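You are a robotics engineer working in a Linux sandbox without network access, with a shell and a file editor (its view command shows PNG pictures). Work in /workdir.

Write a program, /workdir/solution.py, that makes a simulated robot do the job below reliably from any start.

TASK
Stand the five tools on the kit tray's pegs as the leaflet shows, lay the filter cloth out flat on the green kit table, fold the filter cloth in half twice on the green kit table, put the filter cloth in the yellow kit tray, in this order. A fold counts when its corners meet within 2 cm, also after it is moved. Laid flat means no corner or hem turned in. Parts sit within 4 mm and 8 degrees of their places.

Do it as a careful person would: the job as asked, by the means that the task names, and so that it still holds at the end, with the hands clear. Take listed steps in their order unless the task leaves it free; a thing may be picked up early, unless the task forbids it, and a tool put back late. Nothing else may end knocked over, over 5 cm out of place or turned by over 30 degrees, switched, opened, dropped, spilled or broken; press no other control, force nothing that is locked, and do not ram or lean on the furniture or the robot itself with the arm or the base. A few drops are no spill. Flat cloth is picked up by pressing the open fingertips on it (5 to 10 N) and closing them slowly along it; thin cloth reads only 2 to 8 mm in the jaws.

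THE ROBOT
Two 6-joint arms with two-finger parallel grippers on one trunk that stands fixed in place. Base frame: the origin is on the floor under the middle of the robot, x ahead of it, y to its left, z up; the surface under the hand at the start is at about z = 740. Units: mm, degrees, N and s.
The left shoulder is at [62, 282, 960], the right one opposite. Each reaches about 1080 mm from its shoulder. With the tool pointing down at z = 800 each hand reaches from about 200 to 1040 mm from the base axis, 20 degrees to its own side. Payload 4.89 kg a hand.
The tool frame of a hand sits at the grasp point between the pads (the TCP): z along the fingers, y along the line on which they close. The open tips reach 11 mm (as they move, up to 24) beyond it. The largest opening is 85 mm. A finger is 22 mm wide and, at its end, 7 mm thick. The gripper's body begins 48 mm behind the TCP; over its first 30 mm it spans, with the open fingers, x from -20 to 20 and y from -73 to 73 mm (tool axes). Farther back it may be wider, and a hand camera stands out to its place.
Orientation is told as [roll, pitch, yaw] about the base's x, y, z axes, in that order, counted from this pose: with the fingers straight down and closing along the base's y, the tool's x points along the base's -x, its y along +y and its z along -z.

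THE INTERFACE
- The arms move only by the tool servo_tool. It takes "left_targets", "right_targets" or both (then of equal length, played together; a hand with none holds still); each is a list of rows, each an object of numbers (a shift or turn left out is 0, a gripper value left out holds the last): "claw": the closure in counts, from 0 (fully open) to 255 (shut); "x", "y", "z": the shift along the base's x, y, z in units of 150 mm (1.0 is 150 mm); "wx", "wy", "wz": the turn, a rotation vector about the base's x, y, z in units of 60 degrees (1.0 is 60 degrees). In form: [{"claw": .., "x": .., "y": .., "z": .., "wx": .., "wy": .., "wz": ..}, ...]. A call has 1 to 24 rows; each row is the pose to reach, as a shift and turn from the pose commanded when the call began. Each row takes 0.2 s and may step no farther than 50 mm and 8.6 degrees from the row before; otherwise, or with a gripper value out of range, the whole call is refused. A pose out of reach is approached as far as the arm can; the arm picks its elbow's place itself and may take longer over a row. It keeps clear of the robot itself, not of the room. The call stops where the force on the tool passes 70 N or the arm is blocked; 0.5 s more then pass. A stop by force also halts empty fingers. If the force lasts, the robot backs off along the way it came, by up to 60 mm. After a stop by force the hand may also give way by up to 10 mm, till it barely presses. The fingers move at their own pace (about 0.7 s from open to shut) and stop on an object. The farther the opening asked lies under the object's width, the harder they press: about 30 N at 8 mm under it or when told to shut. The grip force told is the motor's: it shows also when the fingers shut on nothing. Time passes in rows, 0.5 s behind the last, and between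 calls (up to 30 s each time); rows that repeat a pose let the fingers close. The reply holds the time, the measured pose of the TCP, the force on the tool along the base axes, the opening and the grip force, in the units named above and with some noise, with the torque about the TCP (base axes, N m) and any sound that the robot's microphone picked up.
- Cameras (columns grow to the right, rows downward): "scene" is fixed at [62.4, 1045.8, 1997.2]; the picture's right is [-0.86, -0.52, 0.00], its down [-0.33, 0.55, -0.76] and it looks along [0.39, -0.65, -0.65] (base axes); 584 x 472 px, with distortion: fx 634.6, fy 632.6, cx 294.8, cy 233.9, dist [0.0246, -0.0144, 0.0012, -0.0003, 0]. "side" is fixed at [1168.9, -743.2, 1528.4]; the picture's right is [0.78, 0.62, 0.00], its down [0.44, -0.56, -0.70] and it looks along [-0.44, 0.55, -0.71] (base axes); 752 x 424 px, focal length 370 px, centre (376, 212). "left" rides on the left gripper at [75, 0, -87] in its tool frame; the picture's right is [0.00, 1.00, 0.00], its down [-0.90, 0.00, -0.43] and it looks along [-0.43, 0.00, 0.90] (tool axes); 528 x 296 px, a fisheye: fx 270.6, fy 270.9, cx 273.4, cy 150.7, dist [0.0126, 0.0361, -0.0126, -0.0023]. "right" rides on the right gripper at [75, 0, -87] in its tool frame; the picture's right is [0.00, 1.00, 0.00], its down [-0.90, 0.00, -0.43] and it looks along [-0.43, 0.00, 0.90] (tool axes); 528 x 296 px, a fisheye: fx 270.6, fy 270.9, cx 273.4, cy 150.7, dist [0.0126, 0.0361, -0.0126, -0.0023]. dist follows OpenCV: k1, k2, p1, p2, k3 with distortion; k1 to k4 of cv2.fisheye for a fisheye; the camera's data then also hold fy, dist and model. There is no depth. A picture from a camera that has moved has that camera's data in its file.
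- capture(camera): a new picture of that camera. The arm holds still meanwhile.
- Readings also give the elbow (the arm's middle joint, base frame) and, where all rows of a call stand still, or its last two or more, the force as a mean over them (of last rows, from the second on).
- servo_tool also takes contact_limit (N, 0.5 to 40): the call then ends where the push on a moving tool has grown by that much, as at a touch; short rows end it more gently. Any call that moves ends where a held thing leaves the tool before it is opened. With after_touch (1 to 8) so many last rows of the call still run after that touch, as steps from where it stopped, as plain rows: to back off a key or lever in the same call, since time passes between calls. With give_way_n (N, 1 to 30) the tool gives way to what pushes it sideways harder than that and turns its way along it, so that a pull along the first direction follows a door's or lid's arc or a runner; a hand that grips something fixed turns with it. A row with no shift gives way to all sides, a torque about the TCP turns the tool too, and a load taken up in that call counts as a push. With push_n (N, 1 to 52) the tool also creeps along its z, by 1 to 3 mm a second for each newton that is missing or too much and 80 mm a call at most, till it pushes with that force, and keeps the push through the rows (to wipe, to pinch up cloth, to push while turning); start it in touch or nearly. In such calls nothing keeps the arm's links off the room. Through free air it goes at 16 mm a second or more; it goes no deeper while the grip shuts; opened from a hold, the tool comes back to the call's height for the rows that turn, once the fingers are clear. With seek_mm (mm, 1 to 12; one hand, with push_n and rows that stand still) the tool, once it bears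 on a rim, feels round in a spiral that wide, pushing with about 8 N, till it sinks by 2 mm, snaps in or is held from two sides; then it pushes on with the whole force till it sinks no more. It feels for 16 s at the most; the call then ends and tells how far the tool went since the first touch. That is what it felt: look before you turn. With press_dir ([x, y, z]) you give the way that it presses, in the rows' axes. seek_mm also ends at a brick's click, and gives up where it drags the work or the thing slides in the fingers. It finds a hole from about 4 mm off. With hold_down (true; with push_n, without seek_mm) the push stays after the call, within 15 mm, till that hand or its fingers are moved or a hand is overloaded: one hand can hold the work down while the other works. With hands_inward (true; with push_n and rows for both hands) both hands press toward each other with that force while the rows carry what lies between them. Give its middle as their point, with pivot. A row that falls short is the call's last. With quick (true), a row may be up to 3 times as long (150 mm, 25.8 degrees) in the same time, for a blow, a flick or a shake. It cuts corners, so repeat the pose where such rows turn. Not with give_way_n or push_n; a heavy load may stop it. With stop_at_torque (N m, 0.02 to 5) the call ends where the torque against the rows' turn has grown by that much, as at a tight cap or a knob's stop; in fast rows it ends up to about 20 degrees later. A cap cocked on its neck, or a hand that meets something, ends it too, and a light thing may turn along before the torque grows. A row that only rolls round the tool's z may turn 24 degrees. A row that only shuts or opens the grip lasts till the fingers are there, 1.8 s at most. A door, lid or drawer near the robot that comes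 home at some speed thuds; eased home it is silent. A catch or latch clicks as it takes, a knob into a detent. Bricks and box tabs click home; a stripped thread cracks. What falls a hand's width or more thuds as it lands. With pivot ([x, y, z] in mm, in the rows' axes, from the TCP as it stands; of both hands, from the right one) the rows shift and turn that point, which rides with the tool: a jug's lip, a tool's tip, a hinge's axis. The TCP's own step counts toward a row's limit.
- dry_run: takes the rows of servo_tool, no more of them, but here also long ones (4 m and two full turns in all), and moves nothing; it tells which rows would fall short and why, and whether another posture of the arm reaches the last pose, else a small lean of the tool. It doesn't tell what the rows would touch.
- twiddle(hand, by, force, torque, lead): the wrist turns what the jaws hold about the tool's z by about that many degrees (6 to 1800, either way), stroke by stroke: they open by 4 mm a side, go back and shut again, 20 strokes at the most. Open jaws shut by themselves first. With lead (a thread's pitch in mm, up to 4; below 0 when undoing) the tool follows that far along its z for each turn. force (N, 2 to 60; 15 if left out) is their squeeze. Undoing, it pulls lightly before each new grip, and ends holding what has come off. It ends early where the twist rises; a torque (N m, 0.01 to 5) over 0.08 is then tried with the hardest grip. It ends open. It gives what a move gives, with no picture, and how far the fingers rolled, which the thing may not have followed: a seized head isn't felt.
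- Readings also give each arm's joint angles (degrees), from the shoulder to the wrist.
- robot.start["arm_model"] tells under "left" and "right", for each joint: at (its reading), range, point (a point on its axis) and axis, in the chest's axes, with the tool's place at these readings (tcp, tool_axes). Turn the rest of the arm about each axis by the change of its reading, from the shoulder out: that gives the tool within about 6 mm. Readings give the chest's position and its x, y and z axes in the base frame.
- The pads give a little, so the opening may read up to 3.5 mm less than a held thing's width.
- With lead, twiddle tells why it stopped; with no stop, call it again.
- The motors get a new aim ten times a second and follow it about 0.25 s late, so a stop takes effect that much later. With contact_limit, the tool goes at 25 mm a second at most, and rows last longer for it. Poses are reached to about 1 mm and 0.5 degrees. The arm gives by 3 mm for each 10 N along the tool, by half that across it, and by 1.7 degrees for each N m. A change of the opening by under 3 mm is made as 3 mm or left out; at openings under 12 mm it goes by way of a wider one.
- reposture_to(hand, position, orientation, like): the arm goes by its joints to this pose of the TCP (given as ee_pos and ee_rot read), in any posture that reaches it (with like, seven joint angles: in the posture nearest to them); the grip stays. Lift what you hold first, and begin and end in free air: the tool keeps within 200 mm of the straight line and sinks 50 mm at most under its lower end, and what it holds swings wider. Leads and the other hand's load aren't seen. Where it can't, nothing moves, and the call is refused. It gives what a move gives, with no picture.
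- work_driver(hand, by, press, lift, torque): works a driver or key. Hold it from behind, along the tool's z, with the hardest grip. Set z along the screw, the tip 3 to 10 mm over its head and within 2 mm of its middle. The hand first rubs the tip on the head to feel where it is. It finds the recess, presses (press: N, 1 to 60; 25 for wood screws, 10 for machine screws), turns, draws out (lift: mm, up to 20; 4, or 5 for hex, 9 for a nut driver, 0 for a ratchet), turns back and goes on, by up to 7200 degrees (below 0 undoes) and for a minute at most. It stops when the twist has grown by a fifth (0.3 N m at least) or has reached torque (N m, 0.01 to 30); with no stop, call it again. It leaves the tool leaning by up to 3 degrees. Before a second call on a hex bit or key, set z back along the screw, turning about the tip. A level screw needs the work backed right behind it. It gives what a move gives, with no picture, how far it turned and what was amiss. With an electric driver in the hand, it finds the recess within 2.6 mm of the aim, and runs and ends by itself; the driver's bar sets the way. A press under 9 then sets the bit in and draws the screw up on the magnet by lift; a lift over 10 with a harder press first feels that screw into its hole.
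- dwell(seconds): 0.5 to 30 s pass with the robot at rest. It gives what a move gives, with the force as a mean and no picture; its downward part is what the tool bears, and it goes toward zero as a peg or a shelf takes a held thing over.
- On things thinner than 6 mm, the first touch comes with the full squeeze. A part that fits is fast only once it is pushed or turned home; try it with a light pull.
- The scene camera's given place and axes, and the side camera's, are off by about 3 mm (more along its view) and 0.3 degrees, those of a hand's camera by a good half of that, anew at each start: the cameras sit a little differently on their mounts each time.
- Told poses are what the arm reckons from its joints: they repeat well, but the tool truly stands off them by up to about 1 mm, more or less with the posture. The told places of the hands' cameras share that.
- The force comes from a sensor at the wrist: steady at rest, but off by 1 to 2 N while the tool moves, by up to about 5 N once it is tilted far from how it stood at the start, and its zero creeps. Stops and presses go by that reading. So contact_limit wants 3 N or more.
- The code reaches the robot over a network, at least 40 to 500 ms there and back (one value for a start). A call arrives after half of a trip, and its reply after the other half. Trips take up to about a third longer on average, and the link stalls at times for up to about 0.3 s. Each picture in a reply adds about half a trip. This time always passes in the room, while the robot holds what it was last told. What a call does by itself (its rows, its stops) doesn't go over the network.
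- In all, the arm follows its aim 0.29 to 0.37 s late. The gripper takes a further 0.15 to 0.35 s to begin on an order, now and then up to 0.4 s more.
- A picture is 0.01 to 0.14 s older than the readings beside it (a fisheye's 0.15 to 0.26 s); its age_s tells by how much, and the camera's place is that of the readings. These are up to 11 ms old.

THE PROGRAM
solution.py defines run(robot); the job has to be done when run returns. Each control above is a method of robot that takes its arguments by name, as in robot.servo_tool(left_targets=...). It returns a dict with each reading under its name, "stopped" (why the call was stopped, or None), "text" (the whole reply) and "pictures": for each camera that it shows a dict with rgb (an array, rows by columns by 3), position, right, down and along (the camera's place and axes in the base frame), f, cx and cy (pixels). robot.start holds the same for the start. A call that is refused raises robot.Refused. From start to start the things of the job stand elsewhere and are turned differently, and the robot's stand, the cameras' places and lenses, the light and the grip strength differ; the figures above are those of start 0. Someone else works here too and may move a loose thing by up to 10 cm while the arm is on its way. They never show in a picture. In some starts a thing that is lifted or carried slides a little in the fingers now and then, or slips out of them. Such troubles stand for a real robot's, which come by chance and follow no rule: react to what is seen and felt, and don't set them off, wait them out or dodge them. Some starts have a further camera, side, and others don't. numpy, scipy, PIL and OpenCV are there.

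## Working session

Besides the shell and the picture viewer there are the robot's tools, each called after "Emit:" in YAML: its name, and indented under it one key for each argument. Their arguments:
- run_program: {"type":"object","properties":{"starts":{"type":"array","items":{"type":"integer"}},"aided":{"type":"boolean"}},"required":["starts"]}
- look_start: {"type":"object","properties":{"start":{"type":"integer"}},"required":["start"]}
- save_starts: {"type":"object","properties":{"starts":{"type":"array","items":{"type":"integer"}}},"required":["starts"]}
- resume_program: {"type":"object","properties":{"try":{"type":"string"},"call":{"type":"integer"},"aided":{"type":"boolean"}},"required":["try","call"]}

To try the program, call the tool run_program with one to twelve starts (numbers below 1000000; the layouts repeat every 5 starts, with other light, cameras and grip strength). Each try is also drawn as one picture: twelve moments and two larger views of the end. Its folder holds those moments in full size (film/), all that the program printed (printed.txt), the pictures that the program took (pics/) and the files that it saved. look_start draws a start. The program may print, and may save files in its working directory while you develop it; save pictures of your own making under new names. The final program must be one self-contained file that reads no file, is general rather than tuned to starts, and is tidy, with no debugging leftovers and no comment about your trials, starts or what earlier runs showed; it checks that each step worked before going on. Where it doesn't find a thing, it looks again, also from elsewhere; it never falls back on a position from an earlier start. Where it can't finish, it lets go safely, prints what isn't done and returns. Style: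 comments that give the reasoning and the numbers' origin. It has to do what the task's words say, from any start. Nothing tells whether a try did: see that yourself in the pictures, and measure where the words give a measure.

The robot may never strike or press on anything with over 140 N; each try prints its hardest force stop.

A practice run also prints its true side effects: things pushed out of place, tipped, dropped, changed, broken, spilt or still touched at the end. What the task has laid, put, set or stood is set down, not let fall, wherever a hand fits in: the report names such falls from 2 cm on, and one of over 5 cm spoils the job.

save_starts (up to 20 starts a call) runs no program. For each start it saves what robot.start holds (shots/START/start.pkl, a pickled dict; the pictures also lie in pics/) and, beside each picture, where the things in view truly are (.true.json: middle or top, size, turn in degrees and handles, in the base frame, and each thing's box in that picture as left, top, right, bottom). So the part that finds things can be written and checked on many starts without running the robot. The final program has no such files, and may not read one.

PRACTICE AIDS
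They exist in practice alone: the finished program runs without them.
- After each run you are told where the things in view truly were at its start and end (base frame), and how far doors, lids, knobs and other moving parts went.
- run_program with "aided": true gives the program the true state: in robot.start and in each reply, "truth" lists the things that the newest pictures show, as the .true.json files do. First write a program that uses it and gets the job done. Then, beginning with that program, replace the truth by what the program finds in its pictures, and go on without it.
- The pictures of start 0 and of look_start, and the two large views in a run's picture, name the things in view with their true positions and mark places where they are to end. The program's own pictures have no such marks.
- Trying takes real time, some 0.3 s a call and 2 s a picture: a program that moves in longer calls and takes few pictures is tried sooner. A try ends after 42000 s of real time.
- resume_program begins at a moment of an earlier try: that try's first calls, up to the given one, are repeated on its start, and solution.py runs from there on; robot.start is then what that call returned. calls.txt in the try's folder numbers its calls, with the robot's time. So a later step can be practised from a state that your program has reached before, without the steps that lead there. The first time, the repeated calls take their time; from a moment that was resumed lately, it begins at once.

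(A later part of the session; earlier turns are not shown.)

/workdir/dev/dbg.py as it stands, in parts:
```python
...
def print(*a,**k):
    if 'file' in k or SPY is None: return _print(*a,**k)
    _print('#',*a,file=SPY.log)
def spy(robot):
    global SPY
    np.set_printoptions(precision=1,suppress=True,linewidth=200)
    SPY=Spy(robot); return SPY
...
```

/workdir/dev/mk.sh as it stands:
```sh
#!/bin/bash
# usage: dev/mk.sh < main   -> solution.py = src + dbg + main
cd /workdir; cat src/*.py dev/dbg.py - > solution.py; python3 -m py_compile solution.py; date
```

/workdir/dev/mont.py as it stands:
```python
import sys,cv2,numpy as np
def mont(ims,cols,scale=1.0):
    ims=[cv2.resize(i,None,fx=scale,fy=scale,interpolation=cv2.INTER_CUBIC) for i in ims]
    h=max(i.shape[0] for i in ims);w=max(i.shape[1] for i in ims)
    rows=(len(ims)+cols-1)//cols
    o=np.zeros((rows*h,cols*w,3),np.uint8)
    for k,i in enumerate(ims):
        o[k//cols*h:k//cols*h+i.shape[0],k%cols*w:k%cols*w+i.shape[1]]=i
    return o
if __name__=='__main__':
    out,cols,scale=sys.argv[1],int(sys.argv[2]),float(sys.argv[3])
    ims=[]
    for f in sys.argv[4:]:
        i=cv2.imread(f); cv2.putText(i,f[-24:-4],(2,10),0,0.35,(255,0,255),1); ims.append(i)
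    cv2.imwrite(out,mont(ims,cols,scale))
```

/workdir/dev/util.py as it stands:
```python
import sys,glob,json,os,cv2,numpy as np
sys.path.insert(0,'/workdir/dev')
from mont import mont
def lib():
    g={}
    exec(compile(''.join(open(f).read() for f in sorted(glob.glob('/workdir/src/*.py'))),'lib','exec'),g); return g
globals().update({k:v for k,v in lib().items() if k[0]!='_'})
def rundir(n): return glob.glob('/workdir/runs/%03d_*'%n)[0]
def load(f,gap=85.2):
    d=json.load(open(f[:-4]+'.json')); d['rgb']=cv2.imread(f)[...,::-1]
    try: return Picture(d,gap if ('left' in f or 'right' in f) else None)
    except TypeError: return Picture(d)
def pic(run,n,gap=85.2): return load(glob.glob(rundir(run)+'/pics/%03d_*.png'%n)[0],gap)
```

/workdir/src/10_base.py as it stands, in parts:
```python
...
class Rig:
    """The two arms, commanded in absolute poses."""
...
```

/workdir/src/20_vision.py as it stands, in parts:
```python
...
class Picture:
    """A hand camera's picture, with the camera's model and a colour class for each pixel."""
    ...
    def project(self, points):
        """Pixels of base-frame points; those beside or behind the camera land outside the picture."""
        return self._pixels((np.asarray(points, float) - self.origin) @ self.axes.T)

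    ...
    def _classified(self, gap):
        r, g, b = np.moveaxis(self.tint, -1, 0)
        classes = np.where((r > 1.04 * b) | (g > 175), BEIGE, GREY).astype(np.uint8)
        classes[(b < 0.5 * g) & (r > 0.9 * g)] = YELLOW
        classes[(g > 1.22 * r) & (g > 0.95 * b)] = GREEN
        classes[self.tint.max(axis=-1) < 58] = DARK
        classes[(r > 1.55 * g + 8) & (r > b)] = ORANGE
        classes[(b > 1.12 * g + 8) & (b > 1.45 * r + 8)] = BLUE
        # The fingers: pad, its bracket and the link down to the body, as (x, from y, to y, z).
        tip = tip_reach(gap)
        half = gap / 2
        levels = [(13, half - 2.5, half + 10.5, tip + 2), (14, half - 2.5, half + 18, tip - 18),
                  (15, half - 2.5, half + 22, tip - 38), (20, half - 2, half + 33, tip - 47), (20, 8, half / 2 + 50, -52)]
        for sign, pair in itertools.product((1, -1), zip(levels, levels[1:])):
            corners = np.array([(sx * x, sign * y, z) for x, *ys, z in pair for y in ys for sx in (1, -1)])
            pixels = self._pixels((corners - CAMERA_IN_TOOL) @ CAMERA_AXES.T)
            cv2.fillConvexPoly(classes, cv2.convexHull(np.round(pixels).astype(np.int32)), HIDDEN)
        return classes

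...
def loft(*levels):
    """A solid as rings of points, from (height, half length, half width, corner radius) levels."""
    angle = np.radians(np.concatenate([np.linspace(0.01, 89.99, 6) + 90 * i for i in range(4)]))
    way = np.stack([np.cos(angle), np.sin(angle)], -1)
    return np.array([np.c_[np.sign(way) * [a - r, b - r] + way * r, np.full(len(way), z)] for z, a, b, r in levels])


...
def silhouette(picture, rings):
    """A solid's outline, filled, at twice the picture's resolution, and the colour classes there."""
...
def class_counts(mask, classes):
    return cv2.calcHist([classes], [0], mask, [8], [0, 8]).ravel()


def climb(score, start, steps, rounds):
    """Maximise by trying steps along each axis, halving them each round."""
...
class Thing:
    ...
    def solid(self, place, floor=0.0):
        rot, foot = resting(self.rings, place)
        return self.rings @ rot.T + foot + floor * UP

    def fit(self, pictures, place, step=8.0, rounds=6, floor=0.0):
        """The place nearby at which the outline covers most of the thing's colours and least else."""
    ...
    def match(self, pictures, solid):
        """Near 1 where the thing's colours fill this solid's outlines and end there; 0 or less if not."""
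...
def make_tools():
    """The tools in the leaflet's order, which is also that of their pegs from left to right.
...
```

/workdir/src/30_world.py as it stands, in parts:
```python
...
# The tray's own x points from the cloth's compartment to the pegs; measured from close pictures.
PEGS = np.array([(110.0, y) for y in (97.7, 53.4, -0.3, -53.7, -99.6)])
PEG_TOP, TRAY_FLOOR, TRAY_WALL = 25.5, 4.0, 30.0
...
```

```bash
cd /workdir; d=$(ls -d runs/*|tail -1); ls $d; cat $d/log.txt; for d in $(ls -d runs/*|tail -3); do grep '^#' $d/log.txt; tail -2 $d/log.txt; done
```

```text
calls.txt
film
film.png
log.txt
meta.pkl
pics
printed.txt
solution.py
1 t3/4 look_over<survey L [729.6,199.7,289.4] [0,10,0] F[-1,0,0] g85.2 R [729.6,-419.9,289.7] [0,10,0] F[-1,0,0] g85.2
2 PIC 0 left look_over<survey
3 PIC 1 right look_over<survey
4 t7/16 look_over<survey L [769.7,380.4,270.6] [0,10,0] F[-1,-1,0] g85.2 R [699.9,-89.5,270.0] [0,10,0] F[-1,0,1] g85.2
5 PIC 2 left look_over<survey
6 PIC 3 right look_over<survey
# 599.0 [ 802. -426.    0.] [1021.   135.9    0. ] [array([818.9, 354.2,  40.5]), array([734.9, 161.8,   0. ]), array([803.4, 239.2,   0. ]), array([644.5, 213.3,   0. ]), array([747.2,  79.4, -22.5])]
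7 t12/32 gauge_tray L [599.6,420.2,250.3] [0,0,0] F[0,0,0] g85.2 R [912.3,-451.4,119.7] [0,0,-90] F[0,0,0] g85.2
8 PIC 4 right gauge_tray
9 t17/41 gauge_tray R [937.0,-425.7,120.0] [0,0,0] F[0,0,0] g85.2
10 PIC 5 right gauge_tray
11 t21/50 gauge_tray R [912.4,-401.4,119.9] [0,0,90] F[0,0,1] g85.2
12 PIC 6 right gauge_tray
# [ 808.2 -422.3   -0. ] [ 0.8 -0.6  2.   0.1 -0.2 -0.1]
13 t27/62 pick<pass_over L [819.1,354.1,166.8] [0,0,-140] F[-1,0,0] g85.2 R [600.1,-519.7,249.9] [0,0,0] F[0,0,0] g85.2
14 PIC 7 left pick<pass_over
15 t30/70 pick<pass_over L [816.3,353.7,165.0] [0,0,-123] F[0,0,0] g39.2
16 t33/76 pick<pass_over L [816.5,353.4,108.4] [0,0,-123] F[0,0,0] g39.2
17 t35/80 jaws<pick L [816.5,353.4,108.3] [0,0,-123] F[0,-1,0] g14.0
18 t36/84 pick<pass_over L [816.5,353.4,133.0] [0,0,-123] F[0,-1,-1] g14.0
19 PIC 8 left pick<pass_over
20 t41/100 carry<set_down L [719.4,-120.2,238.0] [0,0,-90] F[0,0,0] g14.0
21 t42/104 set_down<pass_over L [720.1,-119.9,130.0] [0,0,-90] F[0,0,0] g14.0
22 t45/108 set_down<pass_over L [720.1,-120.1,108.2] [0,0,-90] F[0,0,1] g14.0 stopped in row 6 (left hand): the force on the tool changed by as much as was asked; the commanded pose now lies on the row's line, as far along as th
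23 t46/111 jaws<let_go L [720.1,-120.0,108.3] [0,0,-90] F[0,0,0] g28.0
24 t48/114 let_go<set_down L [720.1,-119.9,180.3] [0,0,-90] F[0,0,0] g28.0
25 t52/122 pick<put_on_peg L [599.6,420.4,250.0] [0,0,0] F[0,0,0] g85.2 R [720.3,-119.5,166.9] [0,0,90] F[0,0,0] g85.2
26 PIC 9 right pick<put_on_peg
27 t55/129 pick<put_on_peg R [718.1,-121.5,164.9] [0,0,91] F[-1,1,1] g38.4
28 t58/134 pick<put_on_peg R [718.2,-121.3,108.2] [0,0,91] F[0,1,1] g38.4
29 t60/138 jaws<pick R [718.2,-121.3,108.3] [0,0,91] F[0,1,1] g14.0
30 t61/141 pick<put_on_peg R [718.3,-121.3,133.2] [0,0,91] F[0,0,0] g14.0
31 PIC 10 right pick<put_on_peg
32 t64/152 carry<put_on_peg R [843.3,-298.7,160.1] [0,0,90] F[-1,1,0] g0.0 stopped in row 7 (right hand): the held thing left the tool; the commanded pose is now the measured one
# 599.0 [ 806. -426.    0.] [952.6 228.3   2.1] [None, array([738.8, 152.1,   0. ]), array([761.3, 249.4,   0. ]), array([670.4, 134.3,   0. ]), array([758.5,  63.1,  -3.3])]
# [ 808.6 -423.3    0. ] [ 1.6 -1.   0.   0.1 -0.2 -0.1]
12 PIC 6 right gauge_tray
# [ 808.6 -423.3    0. ] [ 1.6 -1.   0.   0.1 -0.2 -0.1]
# 599.0 [ 802. -430.    0.] [993.  161.3  26.9] [array([1074.1, -639.1,   90. ]), array([651.5, 297.6,   0. ]), array([758.2, 241.1,   0. ]), array([679.9, 184.7,   0. ]), array([720.1, 102.9,  24.4])]
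# [ 806.9 -422.9   -0.2] [ 0.9 -1.   3.6  0.  -0.1 -0. ]
12 PIC 6 right gauge_tray
# [ 806.9 -422.9   -0.2] [ 0.9 -1.   3.6  0.  -0.1 -0. ]
# 599.0 [ 802. -426.    0.] [1021.   135.9    0. ] [array([818.9, 354.2,  40.5]), array([734.9, 161.8,   0. ]), array([803.4, 239.2,   0. ]), array([644.5, 213.3,   0. ]), array([747.2,  79.4, -22.5])]
# [ 808.2 -422.3   -0. ] [ 0.8 -0.6  2.   0.1 -0.2 -0.1]
31 PIC 10 right pick<put_on_peg
32 t64/152 carry<put_on_peg R [843.3,-298.7,160.1] [0,0,90] F[-1,1,0] g0.0 stopped in row 7 (right hand): the held thing left the tool; the commanded pose is now the measured one
```

```bash
cd /workdir
sed -i 's/(110.0, y) for y in (97.7, 53.4, -0.3, -53.7, -99.6)/(113.0, y) for y in (100.0, 55.7, 2.0, -51.4, -97.3)/' src/30_world.py
cat >> dev/util.py <<'E'
import pickle
def rdir(run,start=None): return sorted(glob.glob('/workdir/runs/%03d_start%s'%(run,'*' if start is None else start)))[0]
class shots:
    def __init__(s,run,start=None):
        d=rdir(run,start); s.meta=pickle.load(open(d+'/meta.pkl','rb'))
        s.files=sorted(glob.glob(d+'/pics/*.png'),key=lambda f:int(os.path.basename(f).split('_')[0]))[-len(s.meta):]
    def __len__(s): return len(s.meta)
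    def __getitem__(s,i):
        m=s.meta[i]; f=s.files[i]; d=json.load(open(f[:-4]+'.json')); d['rgb']=cv2.imread(f)[...,::-1]
        p=Picture(d,m['gap'] if m['gap'] is not None else 85,m['mount'] if m['mount'] is not None else np.zeros(6)); p.meta=m; return p
PAL=np.array([[255,0,255],[0,140,0],[255,0,0],[0,100,255],[0,255,255],[0,0,0],[128,128,128],[200,230,255]],np.uint8)
def bgr(p): return p.rgb[...,::-1].copy()
def draw(p,solid,im=None,s=1):
    im=cv2.resize(bgr(p),None,fx=s,fy=s,interpolation=cv2.INTER_CUBIC) if im is None else im
    for r in p.project(solid): cv2.polylines(im,[np.round((r+0.5)*s-0.5).astype(np.int32)],True,(0,255,255))
    return im
np.set_printoptions(precision=1,suppress=True,linewidth=200)
E
cat > dev/show.py <<'E'
from util import *
# show.py run start idxlist [cols] [width]
run=int(sys.argv[1]) if sys.argv[1]!='last' else int(sorted(glob.glob('/workdir/runs/*'))[-1].split('/')[-1][:3])
a=sys.argv[2:]+[None]*5
S=shots(run,None if a[0] in(None,'-') else a[0]); cols,w=int(a[2] or 3),int(a[3] or 440)
idx=range(len(S)) if a[1] in(None,'-') else [i for t in a[1].split(',') for i in (range(int(t.split(':')[0]),min(len(S),int(t.split(':')[1])+1)) if ':' in t else [int(t)])]
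ims=[]
for k in idx:
    i=cv2.imread(S.files[k]); s=min(w/i.shape[1],w*0.565/i.shape[0]); i=cv2.resize(i,None,fx=s,fy=s,interpolation=cv2.INTER_AREA if s<1 else cv2.INTER_CUBIC)
    cv2.putText(i,'%d %s %s'%(k,S.meta[k]['cam'],S.meta[k]['where']),(2,12),0,0.45,(255,0,255),1); ims.append(i)
cv2.imwrite('/workdir/tmp/a.png',mont(ims,cols))
E
cat > tmp/t.py <<'E'
import sys; sys.path.insert(0,'dev')
from util import *
T=make_tools()[0]
ims=[]
for st,pl,idx in((1,[787,369,-104],(0,2)),(2,[762,348,-93],(0,2)),(4,[817,353,-112],(2,7))):
    S=shots(8,st)
    for i in idx:
        p=S[i]; so=T.solid(pl); c=p.project(so).mean((0,1)).astype(int); x=np.clip(c[0]-60,0,408); y=np.clip(c[1]-60,0,176)
        ims+=[draw(p,so[[0,3]],s=2)[2*y:2*y+240,2*x:2*x+240],cv2.resize(PAL[p.classes][y:y+120,x:x+120],(240,240))]
        print(T.match([p],so),T.fit([p],pl))
cv2.imwrite('tmp/a.png',mont(ims,6))
E
python3 tmp/t.py
```

```text
0.8071161048689138 [ 785.2  369.2 -119. ]
0.8557675777892384 [787.  369.2 -83. ]
0.7254545100017793 [ 758.8  343.2 -109.5]
0.7223073806329446 [758.5 347.8 -84. ]
0.8388242080973358 [ 819.5  354.  -140.5]
0.8633176818678845 [ 816.2  353.  -122.5]
```

View /workdir/tmp/a.png

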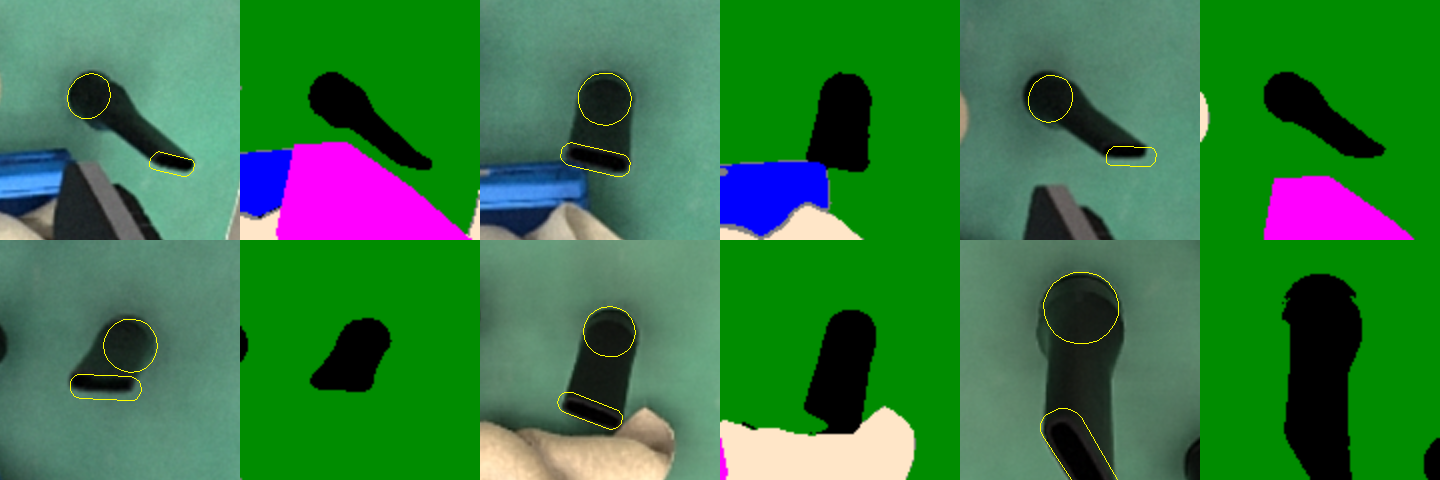

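```bash
cd /workdir; sed -i 's/classes\[self.tint.max(axis=-1) < 58\] = DARK/classes[(self.tint.max(axis=-1) < 50) | ((self.tint.max(axis=-1) < 74) \& (g - r < 25))] = DARK/' src/20_vision.py
cat > tmp/t.py <<'E'
import sys; sys.path.insert(0,'dev')
from util import *
T=make_tools()[0]
D=[]
for st,pl,idx in((1,[787,369,-104],(0,2)),(2,[762,348,-93],(0,2)),(4,[817,353,-112],(0,2,7)),(4,[720,-120,-90],(9,))):
    S=shots(8,st); D.append(([S[i] for i in idx],pl))
D.append(([pic(3,n) for n in(3,6,10,14)],[763,327,-56]))
def rings(v):
    r=loft((0,18.6,18.6,18.6),(32,18.3,18.3,18.3),(v[0],v[1],v[2],v[2]*.95),(135,v[3],v[4],v[4]*.95)); r[-1,:,2]+=v[5]*r[-1,:,0]-abs(v[5])*v[3]; return r
def sc(v):
    T.rings=rings(v); s=0
    for k,(P,pl) in enumerate(D):
        so=T.solid(np.add(pl,[v[6+2*k],v[7+2*k],0])); s+=sum(class_counts(*silhouette(p,so))@T.weights for p in P)
    return s
v=[62,17.5,7.5,16,5.5,0]+[0]*10
for _ in range(2): v=climb(sc,v,[4,1,1,1,1,.2]+[2]*10,5); print(np.round(v,2).tolist(),sc(v))
T.rings=rings(v)
for P,pl in D: print([ (T.fit([p],pl)-pl) for p in P])
ims=[]
for n,x,y in((13,205,110),(9,232,185),(20,120,0)):
    ims.append(cv2.resize(bgr(pic(3,n))[y:y+150,x:x+150][::-1,::-1],None,fx=3,fy=3,interpolation=cv2.INTER_CUBIC))
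cv2.imwrite('tmp/a.png',mont(ims,3))
E
python3 tmp/t.py
```

```text
[56.0, 16.5, 3.5, 14.62, 4.5, 0.0, -1.0, 0.5, -2.88, -4.0, -0.5, 0.0, -1.75, 0.38, 0.75, -0.75] 81295.0
[56.0, 16.5, 3.69, 14.62, 4.5, 0.0, -0.75, 0.5, -2.88, -3.38, -0.5, 0.0, -1.75, 0.38, 0.75, -0.75] 81343.0
[array([-1.8,  0. , -6.8]), array([0.8, 0.8, 9. ])]
[array([-4. , -5.8, -5.2]), array([-2.5, -2.2,  4.5])]
[array([2.8, 1.5, 3. ]), array([ 3.2,  0.8, -8.2]), array([-1.2, -0.5,  0. ])]
[array([-1.8,  0.2,  0. ])]
[array([ 1.5,  0.2, -1.5]), array([-0.2,  0.5, -1.5]), array([ 2. , -0.2, -3.8]), array([1.2, 1.2, 0. ])]
```

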